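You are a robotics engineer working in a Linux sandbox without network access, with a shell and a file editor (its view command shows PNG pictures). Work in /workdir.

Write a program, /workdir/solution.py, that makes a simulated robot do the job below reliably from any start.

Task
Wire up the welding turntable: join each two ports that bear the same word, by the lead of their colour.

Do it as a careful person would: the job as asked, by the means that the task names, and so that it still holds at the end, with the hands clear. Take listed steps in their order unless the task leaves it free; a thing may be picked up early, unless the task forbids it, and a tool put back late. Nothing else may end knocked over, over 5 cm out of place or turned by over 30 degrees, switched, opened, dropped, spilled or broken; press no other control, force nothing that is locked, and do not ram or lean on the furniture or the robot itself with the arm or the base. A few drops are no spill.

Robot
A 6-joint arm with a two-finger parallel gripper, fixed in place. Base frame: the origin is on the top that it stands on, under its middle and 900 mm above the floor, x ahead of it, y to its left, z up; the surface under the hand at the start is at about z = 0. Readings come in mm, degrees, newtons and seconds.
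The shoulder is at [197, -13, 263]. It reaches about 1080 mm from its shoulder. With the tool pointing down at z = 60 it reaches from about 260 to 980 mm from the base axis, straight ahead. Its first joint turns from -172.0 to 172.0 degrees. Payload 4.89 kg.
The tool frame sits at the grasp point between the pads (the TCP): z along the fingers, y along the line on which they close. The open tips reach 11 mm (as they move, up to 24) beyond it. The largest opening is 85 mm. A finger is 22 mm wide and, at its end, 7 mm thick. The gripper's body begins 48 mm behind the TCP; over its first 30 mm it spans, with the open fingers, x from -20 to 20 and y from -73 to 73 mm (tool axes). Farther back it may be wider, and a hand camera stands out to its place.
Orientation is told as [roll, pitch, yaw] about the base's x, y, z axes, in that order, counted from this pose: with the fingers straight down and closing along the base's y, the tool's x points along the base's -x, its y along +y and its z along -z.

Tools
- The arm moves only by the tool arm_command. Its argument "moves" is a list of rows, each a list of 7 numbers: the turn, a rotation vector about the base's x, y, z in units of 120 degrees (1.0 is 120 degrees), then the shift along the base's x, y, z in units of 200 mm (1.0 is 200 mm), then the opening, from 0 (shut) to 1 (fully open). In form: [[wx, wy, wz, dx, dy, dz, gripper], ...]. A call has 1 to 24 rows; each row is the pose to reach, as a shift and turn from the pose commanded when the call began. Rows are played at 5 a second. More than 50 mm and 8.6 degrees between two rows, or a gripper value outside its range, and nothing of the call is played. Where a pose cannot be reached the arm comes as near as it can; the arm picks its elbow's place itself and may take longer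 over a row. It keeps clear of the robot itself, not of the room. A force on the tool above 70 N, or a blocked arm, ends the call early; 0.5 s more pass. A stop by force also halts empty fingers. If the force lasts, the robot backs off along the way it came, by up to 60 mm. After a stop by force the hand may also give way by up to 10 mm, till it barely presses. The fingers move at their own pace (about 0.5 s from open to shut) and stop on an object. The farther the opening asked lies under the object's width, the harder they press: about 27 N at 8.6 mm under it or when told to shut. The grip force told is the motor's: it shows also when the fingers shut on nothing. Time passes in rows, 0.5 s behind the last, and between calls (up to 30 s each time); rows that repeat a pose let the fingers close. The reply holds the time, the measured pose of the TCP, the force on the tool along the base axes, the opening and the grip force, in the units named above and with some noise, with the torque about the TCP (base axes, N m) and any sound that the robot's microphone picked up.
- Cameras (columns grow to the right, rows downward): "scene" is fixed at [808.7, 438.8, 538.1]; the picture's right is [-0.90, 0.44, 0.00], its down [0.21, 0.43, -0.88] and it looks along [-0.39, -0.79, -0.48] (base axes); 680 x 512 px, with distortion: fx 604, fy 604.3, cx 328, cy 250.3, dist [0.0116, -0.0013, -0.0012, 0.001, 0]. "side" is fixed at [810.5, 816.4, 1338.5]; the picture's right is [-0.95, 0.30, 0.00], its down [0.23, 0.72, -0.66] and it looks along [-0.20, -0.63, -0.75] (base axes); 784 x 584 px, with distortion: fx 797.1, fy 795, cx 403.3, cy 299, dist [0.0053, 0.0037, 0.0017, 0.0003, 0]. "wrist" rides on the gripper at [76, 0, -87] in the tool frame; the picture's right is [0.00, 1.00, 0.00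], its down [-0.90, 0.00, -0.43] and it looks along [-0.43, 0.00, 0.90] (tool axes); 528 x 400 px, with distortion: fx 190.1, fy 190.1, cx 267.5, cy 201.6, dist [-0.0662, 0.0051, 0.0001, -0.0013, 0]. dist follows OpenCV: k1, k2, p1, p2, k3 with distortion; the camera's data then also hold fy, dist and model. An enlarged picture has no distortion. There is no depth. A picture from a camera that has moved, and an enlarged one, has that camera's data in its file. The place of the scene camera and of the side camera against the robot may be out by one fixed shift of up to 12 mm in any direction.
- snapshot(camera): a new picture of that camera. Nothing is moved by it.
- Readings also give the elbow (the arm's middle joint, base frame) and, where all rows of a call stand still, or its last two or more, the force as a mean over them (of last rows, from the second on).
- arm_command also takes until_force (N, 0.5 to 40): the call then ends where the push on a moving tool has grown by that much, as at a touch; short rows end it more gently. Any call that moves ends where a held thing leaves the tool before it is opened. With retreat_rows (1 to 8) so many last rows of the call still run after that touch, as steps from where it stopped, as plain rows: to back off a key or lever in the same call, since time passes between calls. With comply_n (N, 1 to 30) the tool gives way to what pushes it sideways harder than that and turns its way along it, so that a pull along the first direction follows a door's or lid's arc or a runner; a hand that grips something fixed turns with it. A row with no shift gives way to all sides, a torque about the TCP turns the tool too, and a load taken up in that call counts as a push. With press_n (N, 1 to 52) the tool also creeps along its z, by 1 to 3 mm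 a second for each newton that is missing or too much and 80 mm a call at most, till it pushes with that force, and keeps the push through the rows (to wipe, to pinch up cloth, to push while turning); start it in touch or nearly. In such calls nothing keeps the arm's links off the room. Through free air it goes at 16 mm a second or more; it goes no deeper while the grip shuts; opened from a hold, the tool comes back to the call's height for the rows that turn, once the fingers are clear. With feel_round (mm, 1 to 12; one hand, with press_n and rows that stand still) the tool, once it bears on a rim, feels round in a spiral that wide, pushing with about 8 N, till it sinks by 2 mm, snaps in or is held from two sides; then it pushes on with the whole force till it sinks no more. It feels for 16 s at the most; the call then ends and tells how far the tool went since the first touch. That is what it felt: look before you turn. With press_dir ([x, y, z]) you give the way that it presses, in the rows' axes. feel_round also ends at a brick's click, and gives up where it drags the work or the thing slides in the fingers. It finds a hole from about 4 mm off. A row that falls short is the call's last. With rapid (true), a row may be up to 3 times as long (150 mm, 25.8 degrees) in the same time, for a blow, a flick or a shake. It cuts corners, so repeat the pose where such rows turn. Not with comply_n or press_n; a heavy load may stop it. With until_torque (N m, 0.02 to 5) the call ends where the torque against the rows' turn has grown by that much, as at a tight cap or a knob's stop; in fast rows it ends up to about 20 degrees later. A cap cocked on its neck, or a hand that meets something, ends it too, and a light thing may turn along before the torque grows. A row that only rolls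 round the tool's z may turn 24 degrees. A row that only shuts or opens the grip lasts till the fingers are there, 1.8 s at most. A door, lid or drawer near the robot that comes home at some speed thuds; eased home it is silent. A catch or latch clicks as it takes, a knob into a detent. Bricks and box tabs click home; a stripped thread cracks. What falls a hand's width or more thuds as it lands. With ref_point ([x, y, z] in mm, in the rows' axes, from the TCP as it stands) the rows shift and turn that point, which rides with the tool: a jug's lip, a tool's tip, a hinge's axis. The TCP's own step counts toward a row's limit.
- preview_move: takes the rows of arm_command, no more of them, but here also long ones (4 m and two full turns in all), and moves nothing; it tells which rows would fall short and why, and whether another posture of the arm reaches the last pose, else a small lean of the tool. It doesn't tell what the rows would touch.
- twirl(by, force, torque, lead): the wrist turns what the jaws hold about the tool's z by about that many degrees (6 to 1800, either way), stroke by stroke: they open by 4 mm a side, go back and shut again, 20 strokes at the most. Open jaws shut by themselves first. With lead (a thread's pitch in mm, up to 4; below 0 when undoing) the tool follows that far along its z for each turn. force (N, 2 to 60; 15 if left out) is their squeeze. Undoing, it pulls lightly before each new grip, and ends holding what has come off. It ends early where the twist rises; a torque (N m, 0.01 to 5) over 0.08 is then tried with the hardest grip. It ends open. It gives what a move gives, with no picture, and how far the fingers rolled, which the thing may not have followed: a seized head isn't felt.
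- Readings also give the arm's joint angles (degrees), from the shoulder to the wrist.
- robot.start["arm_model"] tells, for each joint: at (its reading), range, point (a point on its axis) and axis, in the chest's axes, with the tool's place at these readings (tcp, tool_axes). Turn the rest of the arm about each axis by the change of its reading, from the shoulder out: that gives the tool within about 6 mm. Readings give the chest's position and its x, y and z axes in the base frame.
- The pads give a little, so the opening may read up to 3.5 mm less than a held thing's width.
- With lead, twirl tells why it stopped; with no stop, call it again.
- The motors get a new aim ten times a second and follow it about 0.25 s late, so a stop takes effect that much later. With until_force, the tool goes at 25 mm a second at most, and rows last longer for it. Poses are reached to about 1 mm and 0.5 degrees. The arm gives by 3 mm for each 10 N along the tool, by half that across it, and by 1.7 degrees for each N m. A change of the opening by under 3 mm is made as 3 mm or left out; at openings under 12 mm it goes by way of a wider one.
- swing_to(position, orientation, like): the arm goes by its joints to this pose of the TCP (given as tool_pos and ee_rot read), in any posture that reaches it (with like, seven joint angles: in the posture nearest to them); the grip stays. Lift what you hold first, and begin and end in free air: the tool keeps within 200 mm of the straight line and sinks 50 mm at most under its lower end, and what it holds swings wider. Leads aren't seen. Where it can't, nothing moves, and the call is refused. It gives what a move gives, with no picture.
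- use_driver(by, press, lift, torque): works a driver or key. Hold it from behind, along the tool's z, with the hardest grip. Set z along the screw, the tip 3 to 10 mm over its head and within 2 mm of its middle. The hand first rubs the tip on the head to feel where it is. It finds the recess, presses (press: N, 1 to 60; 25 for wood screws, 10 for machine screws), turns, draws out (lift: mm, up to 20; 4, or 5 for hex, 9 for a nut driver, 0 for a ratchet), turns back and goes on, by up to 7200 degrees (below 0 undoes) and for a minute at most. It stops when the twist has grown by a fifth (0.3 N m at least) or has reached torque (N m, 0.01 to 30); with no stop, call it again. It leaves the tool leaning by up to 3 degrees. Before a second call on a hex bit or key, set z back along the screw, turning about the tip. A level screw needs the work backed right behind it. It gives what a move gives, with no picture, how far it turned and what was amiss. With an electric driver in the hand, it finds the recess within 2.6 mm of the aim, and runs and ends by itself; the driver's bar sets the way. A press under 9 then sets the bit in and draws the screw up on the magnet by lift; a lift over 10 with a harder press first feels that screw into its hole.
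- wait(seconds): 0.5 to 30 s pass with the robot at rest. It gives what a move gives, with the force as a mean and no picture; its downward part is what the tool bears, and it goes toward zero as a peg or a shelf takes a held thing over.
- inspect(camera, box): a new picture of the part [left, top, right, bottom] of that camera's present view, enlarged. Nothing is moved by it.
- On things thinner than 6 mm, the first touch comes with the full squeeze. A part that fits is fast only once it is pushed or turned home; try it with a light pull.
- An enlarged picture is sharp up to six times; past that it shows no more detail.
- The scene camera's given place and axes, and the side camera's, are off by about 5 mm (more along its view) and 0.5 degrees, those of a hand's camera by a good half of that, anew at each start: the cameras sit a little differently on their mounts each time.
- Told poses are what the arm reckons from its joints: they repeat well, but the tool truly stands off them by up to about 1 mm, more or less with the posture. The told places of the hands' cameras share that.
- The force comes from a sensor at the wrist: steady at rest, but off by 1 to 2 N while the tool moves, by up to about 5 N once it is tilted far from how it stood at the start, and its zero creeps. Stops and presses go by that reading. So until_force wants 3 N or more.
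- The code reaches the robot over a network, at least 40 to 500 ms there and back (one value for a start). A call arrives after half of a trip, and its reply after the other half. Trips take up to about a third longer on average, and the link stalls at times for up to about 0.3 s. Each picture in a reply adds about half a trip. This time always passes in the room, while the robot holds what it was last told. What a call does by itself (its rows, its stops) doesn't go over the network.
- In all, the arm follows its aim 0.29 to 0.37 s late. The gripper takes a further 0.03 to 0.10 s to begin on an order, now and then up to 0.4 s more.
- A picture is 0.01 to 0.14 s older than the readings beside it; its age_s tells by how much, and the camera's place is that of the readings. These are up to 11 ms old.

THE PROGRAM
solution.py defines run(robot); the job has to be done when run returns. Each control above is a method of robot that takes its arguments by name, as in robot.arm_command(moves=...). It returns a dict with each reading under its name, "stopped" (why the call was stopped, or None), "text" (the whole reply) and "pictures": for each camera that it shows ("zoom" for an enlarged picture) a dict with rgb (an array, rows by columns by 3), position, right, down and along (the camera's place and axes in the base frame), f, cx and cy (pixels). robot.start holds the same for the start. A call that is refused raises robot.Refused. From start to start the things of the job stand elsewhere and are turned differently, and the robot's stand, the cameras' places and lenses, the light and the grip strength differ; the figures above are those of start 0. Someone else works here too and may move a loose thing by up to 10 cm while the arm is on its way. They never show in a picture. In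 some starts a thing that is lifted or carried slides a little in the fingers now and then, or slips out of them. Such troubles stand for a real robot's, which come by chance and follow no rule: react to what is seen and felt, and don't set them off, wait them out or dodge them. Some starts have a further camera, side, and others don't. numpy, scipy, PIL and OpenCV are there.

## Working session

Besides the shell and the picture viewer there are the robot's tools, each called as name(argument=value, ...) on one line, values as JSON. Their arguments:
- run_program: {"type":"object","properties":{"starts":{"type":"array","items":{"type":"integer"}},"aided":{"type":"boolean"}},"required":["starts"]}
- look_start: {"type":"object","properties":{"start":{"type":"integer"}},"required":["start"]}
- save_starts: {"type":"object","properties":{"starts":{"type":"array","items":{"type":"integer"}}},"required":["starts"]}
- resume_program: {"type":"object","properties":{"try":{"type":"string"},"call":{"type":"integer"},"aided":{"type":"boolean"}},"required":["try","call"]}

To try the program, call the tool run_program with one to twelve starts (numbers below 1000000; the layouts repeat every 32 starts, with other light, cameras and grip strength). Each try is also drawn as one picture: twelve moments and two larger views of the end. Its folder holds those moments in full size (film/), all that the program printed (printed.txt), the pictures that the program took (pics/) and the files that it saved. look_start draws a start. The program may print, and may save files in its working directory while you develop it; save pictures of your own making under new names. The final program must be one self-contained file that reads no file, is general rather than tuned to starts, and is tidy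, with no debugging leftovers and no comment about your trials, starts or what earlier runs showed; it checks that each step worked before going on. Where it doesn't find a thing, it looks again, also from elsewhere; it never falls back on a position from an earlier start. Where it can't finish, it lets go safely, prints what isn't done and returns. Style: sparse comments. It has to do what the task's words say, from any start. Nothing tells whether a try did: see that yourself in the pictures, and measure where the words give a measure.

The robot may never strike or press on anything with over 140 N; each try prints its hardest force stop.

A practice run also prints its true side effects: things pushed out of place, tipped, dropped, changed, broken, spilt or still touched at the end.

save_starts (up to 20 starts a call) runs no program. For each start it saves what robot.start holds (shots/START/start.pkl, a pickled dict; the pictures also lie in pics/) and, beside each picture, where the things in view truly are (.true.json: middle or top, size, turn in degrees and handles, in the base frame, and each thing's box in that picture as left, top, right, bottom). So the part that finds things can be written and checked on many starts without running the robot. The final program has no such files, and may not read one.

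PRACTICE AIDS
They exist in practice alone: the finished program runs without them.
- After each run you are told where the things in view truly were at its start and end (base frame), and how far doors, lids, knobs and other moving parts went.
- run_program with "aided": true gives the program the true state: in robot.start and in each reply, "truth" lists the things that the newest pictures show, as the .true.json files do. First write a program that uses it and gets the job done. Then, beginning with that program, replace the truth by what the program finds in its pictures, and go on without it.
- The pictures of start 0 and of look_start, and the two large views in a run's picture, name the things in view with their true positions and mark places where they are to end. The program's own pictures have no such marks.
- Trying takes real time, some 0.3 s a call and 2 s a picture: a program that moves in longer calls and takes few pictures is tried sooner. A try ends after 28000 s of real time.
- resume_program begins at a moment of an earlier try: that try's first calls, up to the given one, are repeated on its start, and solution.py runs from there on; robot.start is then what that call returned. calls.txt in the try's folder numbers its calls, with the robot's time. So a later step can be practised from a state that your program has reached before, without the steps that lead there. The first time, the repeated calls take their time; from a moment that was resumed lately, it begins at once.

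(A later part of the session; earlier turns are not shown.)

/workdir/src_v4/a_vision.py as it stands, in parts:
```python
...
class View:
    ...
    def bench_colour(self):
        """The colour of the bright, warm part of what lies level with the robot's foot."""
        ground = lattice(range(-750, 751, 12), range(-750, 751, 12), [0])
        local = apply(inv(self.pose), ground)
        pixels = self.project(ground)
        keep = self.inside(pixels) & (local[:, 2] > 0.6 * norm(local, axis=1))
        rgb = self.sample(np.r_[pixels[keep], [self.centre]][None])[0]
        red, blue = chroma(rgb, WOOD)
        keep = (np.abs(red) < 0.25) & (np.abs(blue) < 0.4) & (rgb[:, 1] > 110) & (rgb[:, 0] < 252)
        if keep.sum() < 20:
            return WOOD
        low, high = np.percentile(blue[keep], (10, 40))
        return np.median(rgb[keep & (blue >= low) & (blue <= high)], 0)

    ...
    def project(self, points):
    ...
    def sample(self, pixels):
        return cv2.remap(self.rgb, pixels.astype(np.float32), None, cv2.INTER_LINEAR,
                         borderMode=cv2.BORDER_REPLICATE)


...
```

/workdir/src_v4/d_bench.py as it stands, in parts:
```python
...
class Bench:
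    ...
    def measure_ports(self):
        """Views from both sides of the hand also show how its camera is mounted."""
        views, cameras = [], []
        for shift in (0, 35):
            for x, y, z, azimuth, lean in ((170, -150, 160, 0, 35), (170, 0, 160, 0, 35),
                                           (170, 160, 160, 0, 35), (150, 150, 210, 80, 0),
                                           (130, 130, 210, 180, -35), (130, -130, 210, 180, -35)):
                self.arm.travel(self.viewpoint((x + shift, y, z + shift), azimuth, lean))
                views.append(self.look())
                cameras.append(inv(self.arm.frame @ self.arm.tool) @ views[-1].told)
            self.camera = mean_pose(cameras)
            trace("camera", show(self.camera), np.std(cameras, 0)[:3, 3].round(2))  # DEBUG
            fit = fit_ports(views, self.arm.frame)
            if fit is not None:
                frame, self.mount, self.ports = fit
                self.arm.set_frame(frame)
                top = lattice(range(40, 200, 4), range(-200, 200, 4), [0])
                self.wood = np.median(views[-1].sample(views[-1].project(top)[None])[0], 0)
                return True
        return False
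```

run_program(starts=[40,72,79,82,94,66,67,68,87,80])

```text
start 40: the program ran to its end; ended at 187 s after 91 calls; force stops 0; side effects: none; picture: runs/017_start40/film.png
truly, at the start (base frame, mm): red lead middle [345.0, 313.0, 3.0]; red plug middle [523.0, 307.0, 7.0], turned -92.0 degrees; red plug middle [166.0, 318.0, 7.0], turned -92.0 degrees; yellow lead middle [361.0, 197.0, 3.0]; yellow plug middle [546.0, 188.0, 7.0], turned -84.0 degrees; yellow plug middle [176.0, 233.0, 7.0], turned -99.0 degrees; blue lead middle [510.0, 347.0, 3.0]; blue plug middle [699.0, 334.0, 7.0], turned -94.0 degrees; blue plug middle [322.0, 359.0, 7.0], turned -94.0 degrees; green lead middle [451.0, 223.0, 5.0]; green plug middle [638.0, 222.0, 7.0], turned -101.0 degrees; green plug middle [276.0, 163.0, 8.0], turned -68.0 degrees
truly, at the end (base frame, mm): red lead middle [345.0, 313.0, 3.0]; red plug middle [523.0, 307.0, 7.0], turned -92.0 degrees; red plug middle [166.0, 318.0, 7.0], turned -92.0 degrees; yellow lead middle [361.0, 196.0, 3.0]; yellow plug middle [547.0, 186.0, 7.0], turned -84.0 degrees; yellow plug middle [176.0, 233.0, 7.0], turned -99.0 degrees; blue lead middle [510.0, 347.0, 3.0]; blue plug middle [699.0, 334.0, 7.0], turned -94.0 degrees; blue plug middle [322.0, 359.0, 7.0], turned -94.0 degrees; green lead middle [451.0, 223.0, 5.0]; green plug middle [638.0, 222.0, 7.0], turned -101.0 degrees; green plug middle [276.0, 163.0, 8.0], turned -68.0 degrees; fresh filter middle [850.0, 283.0, 43.0], turned 180.0 degrees; hammer middle [350.0, -120.0, 16.0], turned 0.0 degrees
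truly, parts that move: right workbench drawer slides from 0 (shut) to 415 (open) mm: 0 at the start, 0 to 0 on the way, 0 at the end; left workbench drawer slides from 0 (shut) to 415 (open) mm: 0 at the start, 0 to 0 on the way, 0 at the end; vice jaw slides from 0 (shut) to 80 (open) mm: 0 at the start, 0 to 0 on the way, 0 at the end; vice screw bar turns from 0 (shut) to 200 (open) degrees: -0 at the start, -0 to -0 on the way, -0 at the end
A step failed: OpenCV(4.12.0) /io/opencv/modules/imgproc/src/imgwarp.cpp:1821: error: (-215:Assertion failed) ((map1.type() == CV_32FC2 || map1.type() == CV_16SC2) && map2.empty()) || (map1.type() == CV_32FC1 && map2.type() == CV_32FC1) in function 'remap'

A step failed: OpenCV(4.12.0) /io/opencv/modules/imgproc/src/imgwarp.cpp:1821: error: (-215:Assertion failed) ((map1.type() == CV_32FC2 || map1.type() == CV_16SC2) && map2.empty()) || (map1.type() == CV_32FC1 && map2.type() == CV_32FC1) in function 'remap'

A step failed: OpenCV(4.12.0) /io/opencv/modules/imgproc/src/imgwarp.cpp:1821: error: (-215:Assertion failed) ((map1.type() == CV_32FC2 || map1.type() == CV_16SC2) && map2.empty()) || (map1.type() == CV_32FC1 && map2.type() == CV_32FC1) in function 'remap'

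A step failed: OpenCV(4.12.0) /io/opencv/modules/imgproc/src/imgwarp.cpp:1821: error: (-215:Assertion failed) ((map1.type() == CV_32FC2 || map1.type() == CV_16SC2) && map2.empty()) || (map1.type() == CV_32FC1 && map2.type() == CV_32FC1) in function 'remap'

Stopped: too many steps failed
Not done: the left red port has no plug home in it.
Not done: the right red port has no plug home in it.
Not done: the left yellow port has no plug home in it.
Not done: the right yellow port has no plug home in it.
Not done: the left green port has no plug home in it.
Not done: the right green port has no plug home in it.
Not done: the left blue port has no plug home in it.
Not done: the right blue port has no plug home in it.
setbacks {} presses 0 gaps None None

start 72: the program ran to its end; ended at 196 s after 92 calls; force stops 0; side effects: none; picture: runs/017_start72/film.png
truly, at the start (base frame, mm): red lead middle [345.0, 313.0, 3.0]; red plug middle [523.0, 307.0, 7.0], turned -92.0 degrees; red plug middle [166.0, 318.0, 7.0], turned -92.0 degrees; yellow lead middle [361.0, 197.0, 3.0]; yellow plug middle [546.0, 188.0, 7.0], turned -84.0 degrees; yellow plug middle [176.0, 233.0, 7.0], turned -99.0 degrees; blue lead middle [510.0, 346.0, 3.0]; blue plug middle [699.0, 334.0, 7.0], turned -94.0 degrees; blue plug middle [322.0, 359.0, 7.0], turned -94.0 degrees; green lead middle [451.0, 223.0, 5.0]; green plug middle [638.0, 222.0, 7.0], turned -101.0 degrees; green plug middle [276.0, 163.0, 8.0], turned -68.0 degrees; hammer middle [350.0, -120.0, 16.0], turned 0.0 degrees; fresh filter middle [850.0, 283.0, 43.0], turned 180.0 degrees; brass wing nut middle [947.0, 133.0, 91.0], turned 180.0 degrees
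truly, at the end (base frame, mm): red lead middle [345.0, 313.0, 3.0]; red plug middle [523.0, 307.0, 7.0], turned -92.0 degrees; red plug middle [166.0, 318.0, 7.0], turned -92.0 degrees; yellow lead middle [361.0, 197.0, 3.0]; yellow plug middle [546.0, 189.0, 7.0], turned -83.0 degrees; yellow plug middle [176.0, 233.0, 7.0], turned -99.0 degrees; blue lead middle [510.0, 346.0, 3.0]; blue plug middle [699.0, 334.0, 7.0], turned -94.0 degrees; blue plug middle [322.0, 359.0, 7.0], turned -94.0 degrees; green lead middle [451.0, 223.0, 5.0]; green plug middle [638.0, 222.0, 7.0], turned -101.0 degrees; green plug middle [276.0, 163.0, 8.0], turned -68.0 degrees; fresh filter middle [850.0, 283.0, 43.0], turned 180.0 degrees; hammer middle [350.0, -120.0, 16.0], turned 0.0 degrees
truly, parts that move: right workbench drawer slides from 0 (shut) to 415 (open) mm: 0 at the start, 0 to 0 on the way, 0 at the end; vice jaw slides from 0 (shut) to 80 (open) mm: 0 at the start, 0 to 0 on the way, 0 at the end; vice screw bar turns from 0 (shut) to 200 (open) degrees: -0 at the start, -0 to -0 on the way, -0 at the end; left workbench drawer slides from 0 (shut) to 415 (open) mm: 0 at the start, 0 to 0 on the way, 0 at the end
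A step failed: OpenCV(4.12.0) /io/opencv/modules/imgproc/src/imgwarp.cpp:1821: error: (-215:Assertion failed) ((map1.type() == CV_32FC2 || map1.type() == CV_16SC2) && map2.empty()) || (map1.type() == CV_32FC1 && map2.type() == CV_32FC1) in function 'remap'

A step failed: OpenCV(4.12.0) /io/opencv/modules/imgproc/src/imgwarp.cpp:1821: error: (-215:Assertion failed) ((map1.type() == CV_32FC2 || map1.type() == CV_16SC2) && map2.empty()) || (map1.type() == CV_32FC1 && map2.type() == CV_32FC1) in function 'remap'

A step failed: OpenCV(4.12.0) /io/opencv/modules/imgproc/src/imgwarp.cpp:1821: error: (-215:Assertion failed) ((map1.type() == CV_32FC2 || map1.type() == CV_16SC2) && map2.empty()) || (map1.type() == CV_32FC1 && map2.type() == CV_32FC1) in function 'remap'

A step failed: OpenCV(4.12.0) /io/opencv/modules/imgproc/src/imgwarp.cpp:1821: error: (-215:Assertion failed) ((map1.type() == CV_32FC2 || map1.type() == CV_16SC2) && map2.empty()) || (map1.type() == CV_32FC1 && map2.type() == CV_32FC1) in function 'remap'

Stopped: too many steps failed
Not done: the left red port has no plug home in it.
Not done: the right red port has no plug home in it.
Not done: the left yellow port has no plug home in it.
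Not done: the right yellow port has no plug home in it.
Not done: the left green port has no plug home in it.
Not done: the right green port has no plug home in it.
Not done: the left blue port has no plug home in it.
Not done: the right blue port has no plug home in it.
setbacks {} presses 0 gaps None None

start 79: the program ran to its end; ended at 186 s after 92 calls; force stops 0; side effects: none; picture: runs/017_start79/film.png
truly, at the start (base frame, mm): red lead middle [570.0, -152.0, 3.0]; red plug middle [694.0, -281.0, 7.0], turned -136.0 degrees; red plug middle [446.0, -23.0, 7.0], turned -136.0 degrees; yellow lead middle [423.0, -213.0, 5.0]; yellow plug middle [580.0, -312.0, 8.0], turned -119.0 degrees; yellow plug middle [282.0, -88.0, 8.0], turned -129.0 degrees; blue lead middle [552.0, -74.0, 3.0]; blue plug middle [682.0, -210.0, 7.0], turned -136.0 degrees; blue plug middle [421.0, 63.0, 7.0], turned -136.0 degrees; green lead middle [533.0, -320.0, 5.0]; green plug middle [685.0, -431.0, 7.0], turned -124.0 degrees; green plug middle [395.0, -191.0, 12.0], turned -128.0 degrees; vice jaw middle [333.0, 220.0, 70.0], slid to 0.0 (shut 0.0, open 80.0)
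truly, at the end (base frame, mm): red lead middle [570.0, -152.0, 3.0]; red plug middle [694.0, -281.0, 7.0], turned -136.0 degrees; red plug middle [446.0, -23.0, 7.0], turned -136.0 degrees; yellow lead middle [423.0, -212.0, 5.0]; yellow plug middle [580.0, -311.0, 8.0], turned -118.0 degrees; yellow plug middle [282.0, -88.0, 8.0], turned -129.0 degrees; blue lead middle [552.0, -74.0, 3.0]; blue plug middle [682.0, -210.0, 7.0], turned -136.0 degrees; blue plug middle [421.0, 63.0, 7.0], turned -136.0 degrees; green lead middle [533.0, -320.0, 5.0]; green plug middle [685.0, -431.0, 7.0], turned -124.0 degrees; green plug middle [395.0, -191.0, 12.0], turned -126.0 degrees; fresh filter middle [837.0, -436.0, 43.0], turned 135.0 degrees; hammer middle [198.0, -368.0, 16.0], turned -45.0 degrees; brass wing nut middle [799.0, -611.0, 91.0], turned 135.0 degrees
truly, parts that move: vice jaw slides from 0 (shut) to 80 (open) mm: 0 at the start, 0 to 0 on the way, 0 at the end; right workbench drawer slides from 0 (shut) to 415 (open) mm: 0 at the start, 0 to 0 on the way, 0 at the end; left workbench drawer slides from 0 (shut) to 415 (open) mm: 0 at the start, 0 to 0 on the way, 0 at the end; vice screw bar turns from 0 (shut) to 200 (open) degrees: -0 at the start, -0 to -0 on the way, -0 at the end
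A step failed: OpenCV(4.12.0) /io/opencv/modules/imgproc/src/imgwarp.cpp:1821: error: (-215:Assertion failed) ((map1.type() == CV_32FC2 || map1.type() == CV_16SC2) && map2.empty()) || (map1.type() == CV_32FC1 && map2.type() == CV_32FC1) in function 'remap'

A step failed: OpenCV(4.12.0) /io/opencv/modules/imgproc/src/imgwarp.cpp:1821: error: (-215:Assertion failed) ((map1.type() == CV_32FC2 || map1.type() == CV_16SC2) && map2.empty()) || (map1.type() == CV_32FC1 && map2.type() == CV_32FC1) in function 'remap'

A step failed: OpenCV(4.12.0) /io/opencv/modules/imgproc/src/imgwarp.cpp:1821: error: (-215:Assertion failed) ((map1.type() == CV_32FC2 || map1.type() == CV_16SC2) && map2.empty()) || (map1.type() == CV_32FC1 && map2.type() == CV_32FC1) in function 'remap'

A step failed: OpenCV(4.12.0) /io/opencv/modules/imgproc/src/imgwarp.cpp:1821: error: (-215:Assertion failed) ((map1.type() == CV_32FC2 || map1.type() == CV_16SC2) && map2.empty()) || (map1.type() == CV_32FC1 && map2.type() == CV_32FC1) in function 'remap'

Stopped: too many steps failed
Not done: the left red port has no plug home in it.
Not done: the right red port has no plug home in it.
Not done: the left yellow port has no plug home in it.
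Not done: the right yellow port has no plug home in it.
Not done: the left green port has no plug home in it.
Not done: the right green port has no plug home in it.
Not done: the left blue port has no plug home in it.
Not done: the right blue port has no plug home in it.
setbacks {} presses 0 gaps None None

start 82: the program ran to its end; ended at 210 s after 92 calls; force stops 0; side effects: none; picture: runs/017_start82/film.png
truly, at the start (base frame, mm): red lead middle [497.0, 302.0, 3.0]; red plug middle [676.0, 303.0, 7.0], turned -90.0 degrees; red plug middle [318.0, 301.0, 7.0], turned -90.0 degrees; yellow lead middle [453.0, 192.0, 3.0]; yellow plug middle [642.0, 196.0, 7.0], turned -89.0 degrees; yellow plug middle [264.0, 188.0, 7.0], turned -89.0 degrees; blue lead middle [502.0, 354.0, 3.0]; blue plug middle [691.0, 364.0, 7.0], turned -87.0 degrees; blue plug middle [314.0, 345.0, 7.0], turned -87.0 degrees; green lead middle [349.0, 160.0, 3.0]; green plug middle [537.0, 145.0, 7.0], turned -95.0 degrees; green plug middle [160.0, 175.0, 7.0], turned -95.0 degrees; hammer middle [350.0, -120.0, 16.0], turned 0.0 degrees
truly, at the end (base frame, mm): red lead middle [497.0, 302.0, 3.0]; red plug middle [676.0, 303.0, 7.0], turned -90.0 degrees; red plug middle [318.0, 301.0, 7.0], turned -90.0 degrees; yellow lead middle [453.0, 192.0, 3.0]; yellow plug middle [642.0, 197.0, 7.0], turned -88.0 degrees; yellow plug middle [264.0, 188.0, 7.0], turned -89.0 degrees; blue lead middle [502.0, 354.0, 3.0]; blue plug middle [691.0, 364.0, 7.0], turned -87.0 degrees; blue plug middle [314.0, 345.0, 7.0], turned -87.0 degrees; green lead middle [349.0, 160.0, 3.0]; green plug middle [537.0, 145.0, 7.0], turned -95.0 degrees; green plug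 middle [160.0, 175.0, 7.0], turned -95.0 degrees; fresh filter middle [850.0, 283.0, 43.0], turned 180.0 degrees; brass wing nut middle [947.0, 133.0, 91.0], turned -180.0 degrees; intake cowl middle [1030.0, 133.0, 162.0], turned 180.0 degrees; hammer middle [350.0, -120.0, 16.0], turned 0.0 degrees
truly, parts that move: right workbench drawer slides from 0 (shut) to 415 (open) mm: 0 at the start, 0 to 0 on the way, 0 at the end; vice jaw slides from 0 (shut) to 80 (open) mm: 0 at the start, 0 to 0 on the way, 0 at the end; vice screw bar turns from 0 (shut) to 200 (open) degrees: -0 at the start, -0 to -0 on the way, -0 at the end; left workbench drawer slides from 0 (shut) to 415 (open) mm: 0 at the start, 0 to 0 on the way, 0 at the end
A step failed: OpenCV(4.12.0) /io/opencv/modules/imgproc/src/imgwarp.cpp:1821: error: (-215:Assertion failed) ((map1.type() == CV_32FC2 || map1.type() == CV_16SC2) && map2.empty()) || (map1.type() == CV_32FC1 && map2.type() == CV_32FC1) in function 'remap'

A step failed: OpenCV(4.12.0) /io/opencv/modules/imgproc/src/imgwarp.cpp:1821: error: (-215:Assertion failed) ((map1.type() == CV_32FC2 || map1.type() == CV_16SC2) && map2.empty()) || (map1.type() == CV_32FC1 && map2.type() == CV_32FC1) in function 'remap'

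A step failed: OpenCV(4.12.0) /io/opencv/modules/imgproc/src/imgwarp.cpp:1821: error: (-215:Assertion failed) ((map1.type() == CV_32FC2 || map1.type() == CV_16SC2) && map2.empty()) || (map1.type() == CV_32FC1 && map2.type() == CV_32FC1) in function 'remap'

A step failed: OpenCV(4.12.0) /io/opencv/modules/imgproc/src/imgwarp.cpp:1821: error: (-215:Assertion failed) ((map1.type() == CV_32FC2 || map1.type() == CV_16SC2) && map2.empty()) || (map1.type() == CV_32FC1 && map2.type() == CV_32FC1) in function 'remap'

Stopped: too many steps failed
Not done: the left red port has no plug home in it.
Not done: the right red port has no plug home in it.
Not done: the left yellow port has no plug home in it.
Not done: the right yellow port has no plug home in it.
Not done: the left green port has no plug home in it.
Not done: the right green port has no plug home in it.
Not done: the left blue port has no plug home in it.
Not done: the right blue port has no plug home in it.
setbacks {} presses 0 gaps None None

start 94: the program ran to its end; ended at 207 s after 92 calls; force stops 0; side effects: none; picture: runs/017_start94/film.png
truly, at the start (base frame, mm): red lead middle [347.0, 271.0, 5.0]; red plug middle [520.0, 317.0, 7.0], turned -77.0 degrees; red plug middle [172.0, 232.0, 7.0], turned -82.0 degrees; yellow lead middle [359.0, 167.0, 3.0]; yellow plug middle [548.0, 175.0, 7.0], turned -88.0 degrees; yellow plug middle [170.0, 159.0, 7.0], turned -88.0 degrees; blue lead middle [498.0, 335.0, 3.0]; blue plug middle [687.0, 319.0, 7.0], turned -94.0 degrees; blue plug middle [310.0, 348.0, 7.0], turned -94.0 degrees; green lead middle [441.0, 283.0, 3.0]; green plug middle [627.0, 275.0, 7.0], turned -86.0 degrees; green plug middle [254.0, 295.0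, 7.0], turned -87.0 degrees; vice jaw middle [30.0, 390.0, 70.0], slid to 0.0 (shut 0.0, open 80.0); vice screw bar middle [30.0, 465.0, 46.0], turned to -0.0 degrees (shut 0.0, open 200.0)
truly, at the end (base frame, mm): red lead middle [347.0, 271.0, 5.0]; red plug middle [520.0, 317.0, 7.0], turned -77.0 degrees; red plug middle [172.0, 232.0, 7.0], turned -82.0 degrees; yellow lead middle [359.0, 166.0, 3.0]; yellow plug middle [548.0, 172.0, 7.0], turned -88.0 degrees; yellow plug middle [170.0, 159.0, 7.0], turned -88.0 degrees; blue lead middle [498.0, 335.0, 3.0]; blue plug middle [687.0, 319.0, 7.0], turned -94.0 degrees; blue plug middle [310.0, 348.0, 7.0], turned -94.0 degrees; green lead middle [441.0, 283.0, 3.0]; green plug middle [627.0, 275.0, 7.0], turned -86.0 degrees; green plug middle [254.0, 295.0, 7.0], turned -87.0 degrees; fresh filter middle [850.0, 283.0, 43.0], turned 180.0 degrees; hammer middle [350.0, -120.0, 16.0], turned 0.0 degrees
truly, parts that move: vice jaw slides from 0 (shut) to 80 (open) mm: 0 at the start, 0 to 0 on the way, 0 at the end; vice screw bar turns from 0 (shut) to 200 (open) degrees: -0 at the start, -0 to -0 on the way, -0 at the end; right workbench drawer slides from 0 (shut) to 415 (open) mm: 0 at the start, 0 to 0 on the way, 0 at the end; left workbench drawer slides from 0 (shut) to 415 (open) mm: 0 at the start, 0 to 0 on the way, 0 at the end
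A step failed: OpenCV(4.12.0) /io/opencv/modules/imgproc/src/imgwarp.cpp:1821: error: (-215:Assertion failed) ((map1.type() == CV_32FC2 || map1.type() == CV_16SC2) && map2.empty()) || (map1.type() == CV_32FC1 && map2.type() == CV_32FC1) in function 'remap'

A step failed: OpenCV(4.12.0) /io/opencv/modules/imgproc/src/imgwarp.cpp:1821: error: (-215:Assertion failed) ((map1.type() == CV_32FC2 || map1.type() == CV_16SC2) && map2.empty()) || (map1.type() == CV_32FC1 && map2.type() == CV_32FC1) in function 'remap'

A step failed: OpenCV(4.12.0) /io/opencv/modules/imgproc/src/imgwarp.cpp:1821: error: (-215:Assertion failed) ((map1.type() == CV_32FC2 || map1.type() == CV_16SC2) && map2.empty()) || (map1.type() == CV_32FC1 && map2.type() == CV_32FC1) in function 'remap'

A step failed: OpenCV(4.12.0) /io/opencv/modules/imgproc/src/imgwarp.cpp:1821: error: (-215:Assertion failed) ((map1.type() == CV_32FC2 || map1.type() == CV_16SC2) && map2.empty()) || (map1.type() == CV_32FC1 && map2.type() == CV_32FC1) in function 'remap'

Stopped: too many steps failed
Not done: the left red port has no plug home in it.
Not done: the right red port has no plug home in it.
Not done: the left yellow port has no plug home in it.
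Not done: the right yellow port has no plug home in it.
Not done: the left green port has no plug home in it.
Not done: the right green port has no plug home in it.
Not done: the left blue port has no plug home in it.
Not done: the right blue port has no plug home in it.
setbacks {} presses 0 gaps None None

start 66: the program ran to its end; ended at 238 s after 106 calls; force stops 0; side effects: none; picture: runs/017_start66/film.png
truly, at the start (base frame, mm): red lead middle [511.0, -56.0, 3.0]; red plug middle [627.0, -191.0, 7.0], turned -139.0 degrees; red plug middle [395.0, 80.0, 7.0], turned -139.0 degrees; yellow lead middle [466.0, -225.0, 3.0]; yellow plug middle [586.0, -371.0, 7.0], turned -141.0 degrees; yellow plug middle [346.0, -79.0, 7.0], turned -141.0 degrees; blue lead middle [644.0, -160.0, 3.0]; blue plug middle [758.0, -312.0, 7.0], turned -143.0 degrees; blue plug middle [531.0, -9.0, 7.0], turned -143.0 degrees; green lead middle [544.0, -168.0, 3.0]; green plug middle [665.0, -313.0, 7.0], turned -140.0 degrees; green plug middle [422.0, -23.0, 7.0], turned -140.0 degrees; hammer middle [198.0, -368.0, 16.0], turned -45.0 degrees
truly, at the end (base frame, mm): red lead middle [511.0, -56.0, 3.0]; red plug middle [627.0, -191.0, 7.0], turned -139.0 degrees; red plug middle [395.0, 80.0, 7.0], turned -139.0 degrees; yellow lead middle [475.0, -217.0, 8.0]; yellow plug middle [594.0, -364.0, 7.0], turned -141.0 degrees; yellow plug middle [361.0, -66.0, 7.0], turned 38.0 degrees; blue lead middle [644.0, -160.0, 3.0]; blue plug middle [758.0, -312.0, 7.0], turned -143.0 degrees; blue plug middle [531.0, -9.0, 7.0], turned -143.0 degrees; green lead middle [544.0, -168.0, 3.0]; green plug middle [665.0, -313.0, 7.0], turned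 -140.0 degrees; green plug middle [422.0, -23.0, 7.0], turned -140.0 degrees; fresh filter middle [837.0, -436.0, 43.0], turned 135.0 degrees; brass wing nut middle [799.0, -611.0, 91.0], turned 135.0 degrees; hammer middle [198.0, -368.0, 16.0], turned -45.0 degrees; intake cowl middle [858.0, -669.0, 162.0], turned 135.0 degrees
truly, parts that move: right workbench drawer slides from 0 (shut) to 415 (open) mm: 0 at the start, 0 to 0 on the way, 0 at the end; left workbench drawer slides from 0 (shut) to 415 (open) mm: 0 at the start, 0 to 0 on the way, 0 at the end; vice jaw slides from 0 (shut) to 80 (open) mm: 0 at the start, 0 to 0 on the way, 0 at the end; vice screw bar turns from 0 (shut) to 200 (open) degrees: -0 at the start, -0 to -0 on the way, -0 at the end
A step failed: OpenCV(4.12.0) /io/opencv/modules/imgproc/src/imgwarp.cpp:1821: error: (-215:Assertion failed) ((map1.type() == CV_32FC2 || map1.type() == CV_16SC2) && map2.empty()) || (map1.type() == CV_32FC1 && map2.type() == CV_32FC1) in function 'remap'

A step failed: OpenCV(4.12.0) /io/opencv/modules/imgproc/src/imgwarp.cpp:1821: error: (-215:Assertion failed) ((map1.type() == CV_32FC2 || map1.type() == CV_16SC2) && map2.empty()) || (map1.type() == CV_32FC1 && map2.type() == CV_32FC1) in function 'remap'

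A step failed: OpenCV(4.12.0) /io/opencv/modules/imgproc/src/imgwarp.cpp:1821: error: (-215:Assertion failed) ((map1.type() == CV_32FC2 || map1.type() == CV_16SC2) && map2.empty()) || (map1.type() == CV_32FC1 && map2.type() == CV_32FC1) in function 'remap'

A step failed: OpenCV(4.12.0) /io/opencv/modules/imgproc/src/imgwarp.cpp:1821: error: (-215:Assertion failed) ((map1.type() == CV_32FC2 || map1.type() == CV_16SC2) && map2.empty()) || (map1.type() == CV_32FC1 && map2.type() == CV_32FC1) in function 'remap'

Stopped: too many steps failed
Not done: the left red port has no plug home in it.
Not done: the right red port has no plug home in it.
Not done: the left yellow port has no plug home in it.
Not done: the right yellow port has no plug home in it.
Not done: the left green port has no plug home in it.
Not done: the right green port has no plug home in it.
Not done: the left blue port has no plug home in it.
Not done: the right blue port has no plug home in it.
setbacks {('yellow', 0): 1} presses 0 gaps None None

start 67: the program ran to its end; ended at 461 s after 175 calls; force stops 0; side effects: none; picture: runs/017_start67/film.png
truly, at the start (base frame, mm): red lead middle [591.0, -163.0, 3.0]; red plug middle [718.0, -288.0, 7.0], turned -134.0 degrees; red plug middle [463.0, -38.0, 7.0], turned -134.0 degrees; yellow lead middle [414.0, -172.0, 3.0]; yellow plug middle [531.0, -319.0, 7.0], turned -136.0 degrees; yellow plug middle [296.0, -27.0, 7.0], turned -134.0 degrees; blue lead middle [613.0, -103.0, 3.0]; blue plug middle [738.0, -245.0, 7.0], turned -139.0 degrees; blue plug middle [489.0, 39.0, 7.0], turned -139.0 degrees; green lead middle [509.0, -253.0, 5.0]; green plug middle [660.0, -366.0, 7.0], turned -126.0 degrees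; green plug middle [352.0, -150.0, 8.0], turned -127.0 degrees; vice screw bar middle [385.0, 272.0, 46.0], turned to -0.0 degrees (shut 0.0, open 200.0); vice jaw middle [332.0, 219.0, 70.0], slid to 0.0 (shut 0.0, open 80.0)
truly, at the end (base frame, mm): red lead middle [591.0, -163.0, 3.0]; red plug middle [718.0, -288.0, 7.0], turned -134.0 degrees; red plug middle [463.0, -38.0, 7.0], turned -134.0 degrees; yellow lead middle [449.0, -142.0, 3.0]; yellow plug middle [560.0, -295.0, 7.0], turned -143.0 degrees; yellow plug middle [335.0, 8.0, 7.0], turned -140.0 degrees; blue lead middle [613.0, -103.0, 3.0]; blue plug middle [738.0, -245.0, 7.0], turned -139.0 degrees; blue plug middle [489.0, 39.0, 7.0], turned -139.0 degrees; green lead middle [595.0, -219.0, 3.0]; green plug middle [669.0, -388.0, 7.0], turned -168.0 degrees; green plug middle [454.0, -111.0, 8.0], turned -107.0 degrees; right workbench drawer middle [371.0, -83.0, -122.0], slid to 0.0 (shut 0.0, open 415.0); vice jaw middle [332.0, 219.0, 70.0], slid to 0.0 (shut 0.0, open 80.0); vice screw bar middle [385.0, 272.0, 46.0], turned to -0.0 degrees (shut 0.0, open 200.0)
truly, parts that move: vice screw bar turns from 0 (shut) to 200 (open) degrees: -0 at the start, -0 to -0 on the way, -0 at the end; vice jaw slides from 0 (shut) to 80 (open) mm: 0 at the start, 0 to 0 on the way, 0 at the end; right workbench drawer slides from 0 (shut) to 415 (open) mm: 0 at the start, 0 to 0 on the way, 0 at the end; left workbench drawer slides from 0 (shut) to 415 (open) mm: 0 at the start, 0 to 0 on the way, 0 at the end
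A step failed: OpenCV(4.12.0) /io/opencv/modules/imgproc/src/imgwarp.cpp:1821: error: (-215:Assertion failed) ((map1.type() == CV_32FC2 || map1.type() == CV_16SC2) && map2.empty()) || (map1.type() == CV_32FC1 && map2.type() == CV_32FC1) in function 'remap'

A step failed: OpenCV(4.12.0) /io/opencv/modules/imgproc/src/imgwarp.cpp:1821: error: (-215:Assertion failed) ((map1.type() == CV_32FC2 || map1.type() == CV_16SC2) && map2.empty()) || (map1.type() == CV_32FC1 && map2.type() == CV_32FC1) in function 'remap'

A step failed: OpenCV(4.12.0) /io/opencv/modules/imgproc/src/imgwarp.cpp:1821: error: (-215:Assertion failed) ((map1.type() == CV_32FC2 || map1.type() == CV_16SC2) && map2.empty()) || (map1.type() == CV_32FC1 && map2.type() == CV_32FC1) in function 'remap'

A step failed: OpenCV(4.12.0) /io/opencv/modules/imgproc/src/imgwarp.cpp:1821: error: (-215:Assertion failed) ((map1.type() == CV_32FC2 || map1.type() == CV_16SC2) && map2.empty()) || (map1.type() == CV_32FC1 && map2.type() == CV_32FC1) in function 'remap'

Stopped: too many steps failed
Not done: the left red port has no plug home in it.
Not done: the right red port has no plug home in it.
Not done: the left yellow port has no plug home in it.
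Not done: the right yellow port has no plug home in it.
Not done: the left green port has no plug home in it.
Not done: the right green port has no plug home in it.
Not done: the left blue port has no plug home in it.
Not done: the right blue port has no plug home in it.
setbacks {('yellow', 0): 2, ('green', 1): 3} presses 0 gaps None None

start 68: the program ran to its end; ended at 216 s after 92 calls; force stops 0; side effects: none; picture: runs/017_start68/film.png
truly, at the start (base frame, mm): red lead middle [519.0, -87.0, 3.0]; red plug middle [646.0, -212.0, 7.0], turned -134.0 degrees; red plug middle [391.0, 39.0, 7.0], turned -134.0 degrees; yellow lead middle [490.0, -233.0, 3.0]; yellow plug middle [604.0, -384.0, 7.0], turned -143.0 degrees; yellow plug middle [376.0, -82.0, 7.0], turned -143.0 degrees; blue lead middle [622.0, -158.0, 3.0]; blue plug middle [751.0, -296.0, 7.0], turned -137.0 degrees; blue plug middle [492.0, -20.0, 7.0], turned -137.0 degrees; green lead middle [582.0, -238.0, 3.0]; green plug middle [687.0, -394.0, 7.0], turned -146.0 degrees; green plug middle [476.0, -81.0, 7.0], turned -146.0 degrees; hammer middle [198.0, -368.0, 16.0], turned -45.0 degrees; right workbench drawer middle [372.0, -82.0, -122.0], slid to 0.0 (shut 0.0, open 415.0)
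truly, at the end (base frame, mm): red lead middle [519.0, -87.0, 3.0]; red plug middle [646.0, -212.0, 7.0], turned -134.0 degrees; red plug middle [391.0, 39.0, 7.0], turned -134.0 degrees; yellow lead middle [490.0, -233.0, 3.0]; yellow plug middle [604.0, -384.0, 7.0], turned -143.0 degrees; yellow plug middle [376.0, -82.0, 7.0], turned -143.0 degrees; blue lead middle [622.0, -158.0, 3.0]; blue plug middle [751.0, -296.0, 7.0], turned -137.0 degrees; blue plug middle [492.0, -20.0, 7.0], turned -137.0 degrees; green lead middle [581.0, -238.0, 3.0]; green plug middle [687.0, -394.0, 7.0], turned -146.0 degrees; green plug middle [476.0, -81.0, 7.0], turned -147.0 degrees; right workbench drawer middle [372.0, -82.0, -122.0], slid to 0.0 (shut 0.0, open 415.0); vice jaw middle [333.0, 220.0, 70.0], slid to 0.0 (shut 0.0, open 80.0); vice screw bar middle [385.0, 272.0, 46.0], turned to -0.0 degrees (shut 0.0, open 200.0)
truly, parts that move: right workbench drawer slides from 0 (shut) to 415 (open) mm: 0 at the start, 0 to 0 on the way, 0 at the end; left workbench drawer slides from 0 (shut) to 415 (open) mm: 0 at the start, 0 to 0 on the way, 0 at the end; vice jaw slides from 0 (shut) to 80 (open) mm: 0 at the start, 0 to 0 on the way, 0 at the end; vice screw bar turns from 0 (shut) to 200 (open) degrees: -0 at the start, -0 to -0 on the way, -0 at the end
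A step failed: OpenCV(4.12.0) /io/opencv/modules/imgproc/src/imgwarp.cpp:1821: error: (-215:Assertion failed) ((map1.type() == CV_32FC2 || map1.type() == CV_16SC2) && map2.empty()) || (map1.type() == CV_32FC1 && map2.type() == CV_32FC1) in function 'remap'

A step failed: OpenCV(4.12.0) /io/opencv/modules/imgproc/src/imgwarp.cpp:1821: error: (-215:Assertion failed) ((map1.type() == CV_32FC2 || map1.type() == CV_16SC2) && map2.empty()) || (map1.type() == CV_32FC1 && map2.type() == CV_32FC1) in function 'remap'

A step failed: OpenCV(4.12.0) /io/opencv/modules/imgproc/src/imgwarp.cpp:1821: error: (-215:Assertion failed) ((map1.type() == CV_32FC2 || map1.type() == CV_16SC2) && map2.empty()) || (map1.type() == CV_32FC1 && map2.type() == CV_32FC1) in function 'remap'

A step failed: OpenCV(4.12.0) /io/opencv/modules/imgproc/src/imgwarp.cpp:1821: error: (-215:Assertion failed) ((map1.type() == CV_32FC2 || map1.type() == CV_16SC2) && map2.empty()) || (map1.type() == CV_32FC1 && map2.type() == CV_32FC1) in function 'remap'

Stopped: too many steps failed
Not done: the left red port has no plug home in it.
Not done: the right red port has no plug home in it.
Not done: the left yellow port has no plug home in it.
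Not done: the right yellow port has no plug home in it.
Not done: the left green port has no plug home in it.
Not done: the right green port has no plug home in it.
Not done: the left blue port has no plug home in it.
Not done: the right blue port has no plug home in it.
setbacks {} presses 0 gaps None None

start 87: the program ran to its end; ended at 231 s after 92 calls; force stops 0; side effects: none; picture: runs/017_start87/film.png
truly, at the start (base frame, mm): red lead middle [390.0, 276.0, 3.0]; red plug middle [569.0, 277.0, 7.0], turned -90.0 degrees; red plug middle [211.0, 274.0, 7.0], turned -90.0 degrees; yellow lead middle [514.0, 189.0, 3.0]; yellow plug middle [703.0, 188.0, 7.0], turned -90.0 degrees; yellow plug middle [325.0, 191.0, 7.0], turned -90.0 degrees; blue lead middle [495.0, 353.0, 3.0]; blue plug middle [684.0, 360.0, 7.0], turned -88.0 degrees; blue plug middle [306.0, 346.0, 7.0], turned -88.0 degrees; green lead middle [533.0, 291.0, 3.0]; green plug middle [721.0, 315.0, 7.0], turned -83.0 degrees; green plug middle [346.0, 266.0, 8.0], turned -84.0 degrees; hammer middle [400.0, -120.0, 16.0], turned 0.0 degrees
truly, at the end (base frame, mm): red lead middle [390.0, 276.0, 3.0]; red plug middle [569.0, 277.0, 7.0], turned -90.0 degrees; red plug middle [211.0, 274.0, 7.0], turned -90.0 degrees; yellow lead middle [514.0, 188.0, 3.0]; yellow plug middle [703.0, 187.0, 7.0], turned -89.0 degrees; yellow plug middle [325.0, 191.0, 7.0], turned -90.0 degrees; blue lead middle [495.0, 353.0, 3.0]; blue plug middle [684.0, 360.0, 7.0], turned -88.0 degrees; blue plug middle [306.0, 346.0, 7.0], turned -88.0 degrees; green lead middle [533.0, 291.0, 3.0]; green plug middle [721.0, 315.0, 7.0], turned -83.0 degrees; green plug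 middle [346.0, 266.0, 8.0], turned -84.0 degrees; fresh filter middle [900.0, 283.0, 43.0], turned 180.0 degrees; brass wing nut middle [997.0, 133.0, 91.0], turned -180.0 degrees; intake cowl middle [1080.0, 133.0, 162.0], turned 180.0 degrees; ear defenders middle [950.0, -120.0, 41.0], turned -90.0 degrees
truly, parts that move: right workbench drawer slides from 0 (shut) to 415 (open) mm: 0 at the start, 0 to 0 on the way, 0 at the end; left workbench drawer slides from 0 (shut) to 415 (open) mm: 0 at the start, 0 to 0 on the way, 0 at the end; vice jaw slides from 0 (shut) to 80 (open) mm: 0 at the start, 0 to 0 on the way, 0 at the end; vice screw bar turns from 0 (shut) to 200 (open) degrees: -0 at the start, -0 to -0 on the way, -0 at the end
A step failed: OpenCV(4.12.0) /io/opencv/modules/imgproc/src/imgwarp.cpp:1821: error: (-215:Assertion failed) ((map1.type() == CV_32FC2 || map1.type() == CV_16SC2) && map2.empty()) || (map1.type() == CV_32FC1 && map2.type() == CV_32FC1) in function 'remap'

A step failed: OpenCV(4.12.0) /io/opencv/modules/imgproc/src/imgwarp.cpp:1821: error: (-215:Assertion failed) ((map1.type() == CV_32FC2 || map1.type() == CV_16SC2) && map2.empty()) || (map1.type() == CV_32FC1 && map2.type() == CV_32FC1) in function 'remap'

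A step failed: OpenCV(4.12.0) /io/opencv/modules/imgproc/src/imgwarp.cpp:1821: error: (-215:Assertion failed) ((map1.type() == CV_32FC2 || map1.type() == CV_16SC2) && map2.empty()) || (map1.type() == CV_32FC1 && map2.type() == CV_32FC1) in function 'remap'

A step failed: OpenCV(4.12.0) /io/opencv/modules/imgproc/src/imgwarp.cpp:1821: error: (-215:Assertion failed) ((map1.type() == CV_32FC2 || map1.type() == CV_16SC2) && map2.empty()) || (map1.type() == CV_32FC1 && map2.type() == CV_32FC1) in function 'remap'

Stopped: too many steps failed
Not done: the left red port has no plug home in it.
Not done: the right red port has no plug home in it.
Not done: the left yellow port has no plug home in it.
Not done: the right yellow port has no plug home in it.
Not done: the left green port has no plug home in it.
Not done: the right green port has no plug home in it.
Not done: the left blue port has no plug home in it.
Not done: the right blue port has no plug home in it.
setbacks {} presses 0 gaps None None

start 80: the program ran to its end; ended at 194 s after 92 calls; force stops 0; side effects: none; picture: runs/017_start80/film.png
truly, at the start (base frame, mm): red lead middle [533.0, 276.0, 5.0]; red plug middle [711.0, 291.0, 7.0], turned -89.0 degrees; red plug middle [360.0, 236.0, 8.0], turned -76.0 degrees; yellow lead middle [557.0, 221.0, 3.0]; yellow plug middle [746.0, 221.0, 7.0], turned -90.0 degrees; yellow plug middle [368.0, 221.0, 7.0], turned -88.0 degrees; blue lead middle [462.0, 354.0, 3.0]; blue plug middle [651.0, 338.0, 7.0], turned -95.0 degrees; blue plug middle [274.0, 370.0, 7.0], turned -95.0 degrees; green lead middle [391.0, 281.0, 3.0]; green plug middle [575.0, 241.0, 7.0], turned -102.0 degrees; green plug middle [206.0, 320.0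, 7.0], turned -102.0 degrees; vice jaw middle [30.0, 390.0, 70.0], slid to 0.0 (shut 0.0, open 80.0)
truly, at the end (base frame, mm): red lead middle [533.0, 276.0, 5.0]; red plug middle [711.0, 291.0, 7.0], turned -89.0 degrees; red plug middle [360.0, 236.0, 8.0], turned -76.0 degrees; yellow lead middle [557.0, 221.0, 3.0]; yellow plug middle [746.0, 221.0, 7.0], turned -90.0 degrees; yellow plug middle [368.0, 221.0, 7.0], turned -88.0 degrees; blue lead middle [462.0, 354.0, 3.0]; blue plug middle [651.0, 338.0, 7.0], turned -95.0 degrees; blue plug middle [274.0, 370.0, 7.0], turned -95.0 degrees; green lead middle [391.0, 281.0, 3.0]; green plug middle [575.0, 241.0, 7.0], turned -102.0 degrees; green plug middle [206.0, 320.0, 7.0], turned -102.0 degrees; fresh filter middle [850.0, 283.0, 43.0], turned 180.0 degrees; brass wing nut middle [947.0, 133.0, 91.0], turned 180.0 degrees; intake cowl middle [1030.0, 133.0, 162.0], turned 180.0 degrees; extractor housing middle [1030.0, 133.0, 96.0], turned 180.0 degrees
truly, parts that move: vice jaw slides from 0 (shut) to 80 (open) mm: 0 at the start, 0 to 0 on the way, 0 at the end; right workbench drawer slides from 0 (shut) to 415 (open) mm: 0 at the start, 0 to 0 on the way, 0 at the end; left workbench drawer slides from 0 (shut) to 415 (open) mm: 0 at the start, 0 to 0 on the way, 0 at the end; vice screw bar turns from 0 (shut) to 200 (open) degrees: -0 at the start, -0 to -0 on the way, -0 at the end
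A step failed: OpenCV(4.12.0) /io/opencv/modules/imgproc/src/imgwarp.cpp:1821: error: (-215:Assertion failed) ((map1.type() == CV_32FC2 || map1.type() == CV_16SC2) && map2.empty()) || (map1.type() == CV_32FC1 && map2.type() == CV_32FC1) in function 'remap'

A step failed: OpenCV(4.12.0) /io/opencv/modules/imgproc/src/imgwarp.cpp:1821: error: (-215:Assertion failed) ((map1.type() == CV_32FC2 || map1.type() == CV_16SC2) && map2.empty()) || (map1.type() == CV_32FC1 && map2.type() == CV_32FC1) in function 'remap'

A step failed: OpenCV(4.12.0) /io/opencv/modules/imgproc/src/imgwarp.cpp:1821: error: (-215:Assertion failed) ((map1.type() == CV_32FC2 || map1.type() == CV_16SC2) && map2.empty()) || (map1.type() == CV_32FC1 && map2.type() == CV_32FC1) in function 'remap'

A step failed: OpenCV(4.12.0) /io/opencv/modules/imgproc/src/imgwarp.cpp:1821: error: (-215:Assertion failed) ((map1.type() == CV_32FC2 || map1.type() == CV_16SC2) && map2.empty()) || (map1.type() == CV_32FC1 && map2.type() == CV_32FC1) in function 'remap'

Stopped: too many steps failed
Not done: the left red port has no plug home in it.
Not done: the right red port has no plug home in it.
Not done: the left yellow port has no plug home in it.
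Not done: the right yellow port has no plug home in it.
Not done: the left green port has no plug home in it.
Not done: the right green port has no plug home in it.
Not done: the left blue port has no plug home in it.
Not done: the right blue port has no plug home in it.
setbacks {} presses 0 gaps None None
```

```bash
cd /workdir; python3 - <<'P'
def sub(f, a, b):
    t=open('src/'+f).read()
    assert t.count(a)==1,(f,a,t.count(a))
    open('src/'+f,'w').write(t.replace(a,b))
sub('a_vision.py','''        return cv2.remap(self.rgb, pixels.astype(np.float32), None, cv2.INTER_LINEAR,
                         borderMode=cv2.BORDER_REPLICATE)
''','''        rows = pixels.reshape(-1, pixels.shape[-2], 2).astype(np.float32)
        rgb = cv2.remap(self.rgb, rows, None, cv2.INTER_LINEAR, borderMode=cv2.BORDER_REPLICATE)
        return rgb.reshape(*pixels.shape[:-1], 3)
''')
sub('a_vision.py','''self.sample(np.r_[pixels[keep], [self.centre]][None])[0]''','''self.sample(np.r_[pixels[keep], [self.centre]])''')
sub('d_bench.py','''views[-1].sample(views[-1].project(top)[None])[0], 0)''','''views[-1].sample(views[-1].project(top)), 0)''')
P
python3 build.py
```

```text
1522 lines
```

run_program(starts=[40])

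```text
start 40: the program ran to its end; ended at 640 s after 340 calls; force stops 0; side effects: none; picture: runs/018_start40/film.png
truly, at the start (base frame, mm): red lead middle [345.0, 313.0, 3.0]; red plug middle [523.0, 307.0, 7.0], turned -92.0 degrees; red plug middle [166.0, 318.0, 7.0], turned -92.0 degrees; yellow lead middle [361.0, 197.0, 3.0]; yellow plug middle [546.0, 188.0, 7.0], turned -84.0 degrees; yellow plug middle [176.0, 233.0, 7.0], turned -99.0 degrees; blue lead middle [510.0, 347.0, 3.0]; blue plug middle [699.0, 334.0, 7.0], turned -94.0 degrees; blue plug middle [322.0, 359.0, 7.0], turned -94.0 degrees; green lead middle [451.0, 223.0, 5.0]; green plug middle [638.0, 222.0, 7.0], turned -101.0 degrees; green plug middle [276.0, 163.0, 8.0], turned -68.0 degrees
truly, at the end (base frame, mm): red lead middle [610.0, 234.0, 28.0]; red plug middle [696.0, 144.0, 40.0], turned -179.0 degrees; red plug middle [536.0, 144.0, 40.0], turned 0.0 degrees; yellow lead middle [536.0, 237.0, 25.0]; yellow plug middle [609.0, 134.0, 40.0], turned -179.0 degrees; yellow plug middle [488.0, 134.0, 40.0], turned 0.0 degrees; blue lead middle [345.0, 241.0, 31.0]; blue plug middle [392.0, 134.0, 40.0], turned 180.0 degrees; blue plug middle [310.0, 134.0, 40.0], turned 1.0 degrees; green lead middle [329.0, 223.0, 24.0]; green plug middle [440.0, 134.0, 40.0], turned -180.0 degrees; green plug middle [230.0, 134.0, 40.0], turned 180.0 degrees; vice jaw middle [30.0, 390.0, 70.0], slid to 0.0 (shut 0.0, open 80.0); vice screw bar middle [30.0, 465.0, 46.0], turned to -0.0 degrees (shut 0.0, open 200.0); right workbench drawer middle [271.0, 205.0, -122.0], slid to 0.0 (shut 0.0, open 415.0)
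truly, parts that move: right workbench drawer slides from 0 (shut) to 415 (open) mm: 0 at the start, 0 to 0 on the way, 0 at the end; left workbench drawer slides from 0 (shut) to 415 (open) mm: 0 at the start, 0 to 0 on the way, 0 at the end; vice jaw slides from 0 (shut) to 80 (open) mm: 0 at the start, 0 to 0 on the way, 0 at the end; vice screw bar turns from 0 (shut) to 200 (open) degrees: -0 at the start, -0 to -0 on the way, -0 at the end
setbacks {('yellow', 1): 1, ('green', 0): 1} presses 0 gaps -0.28341052656135973 0.11148446370627743
```

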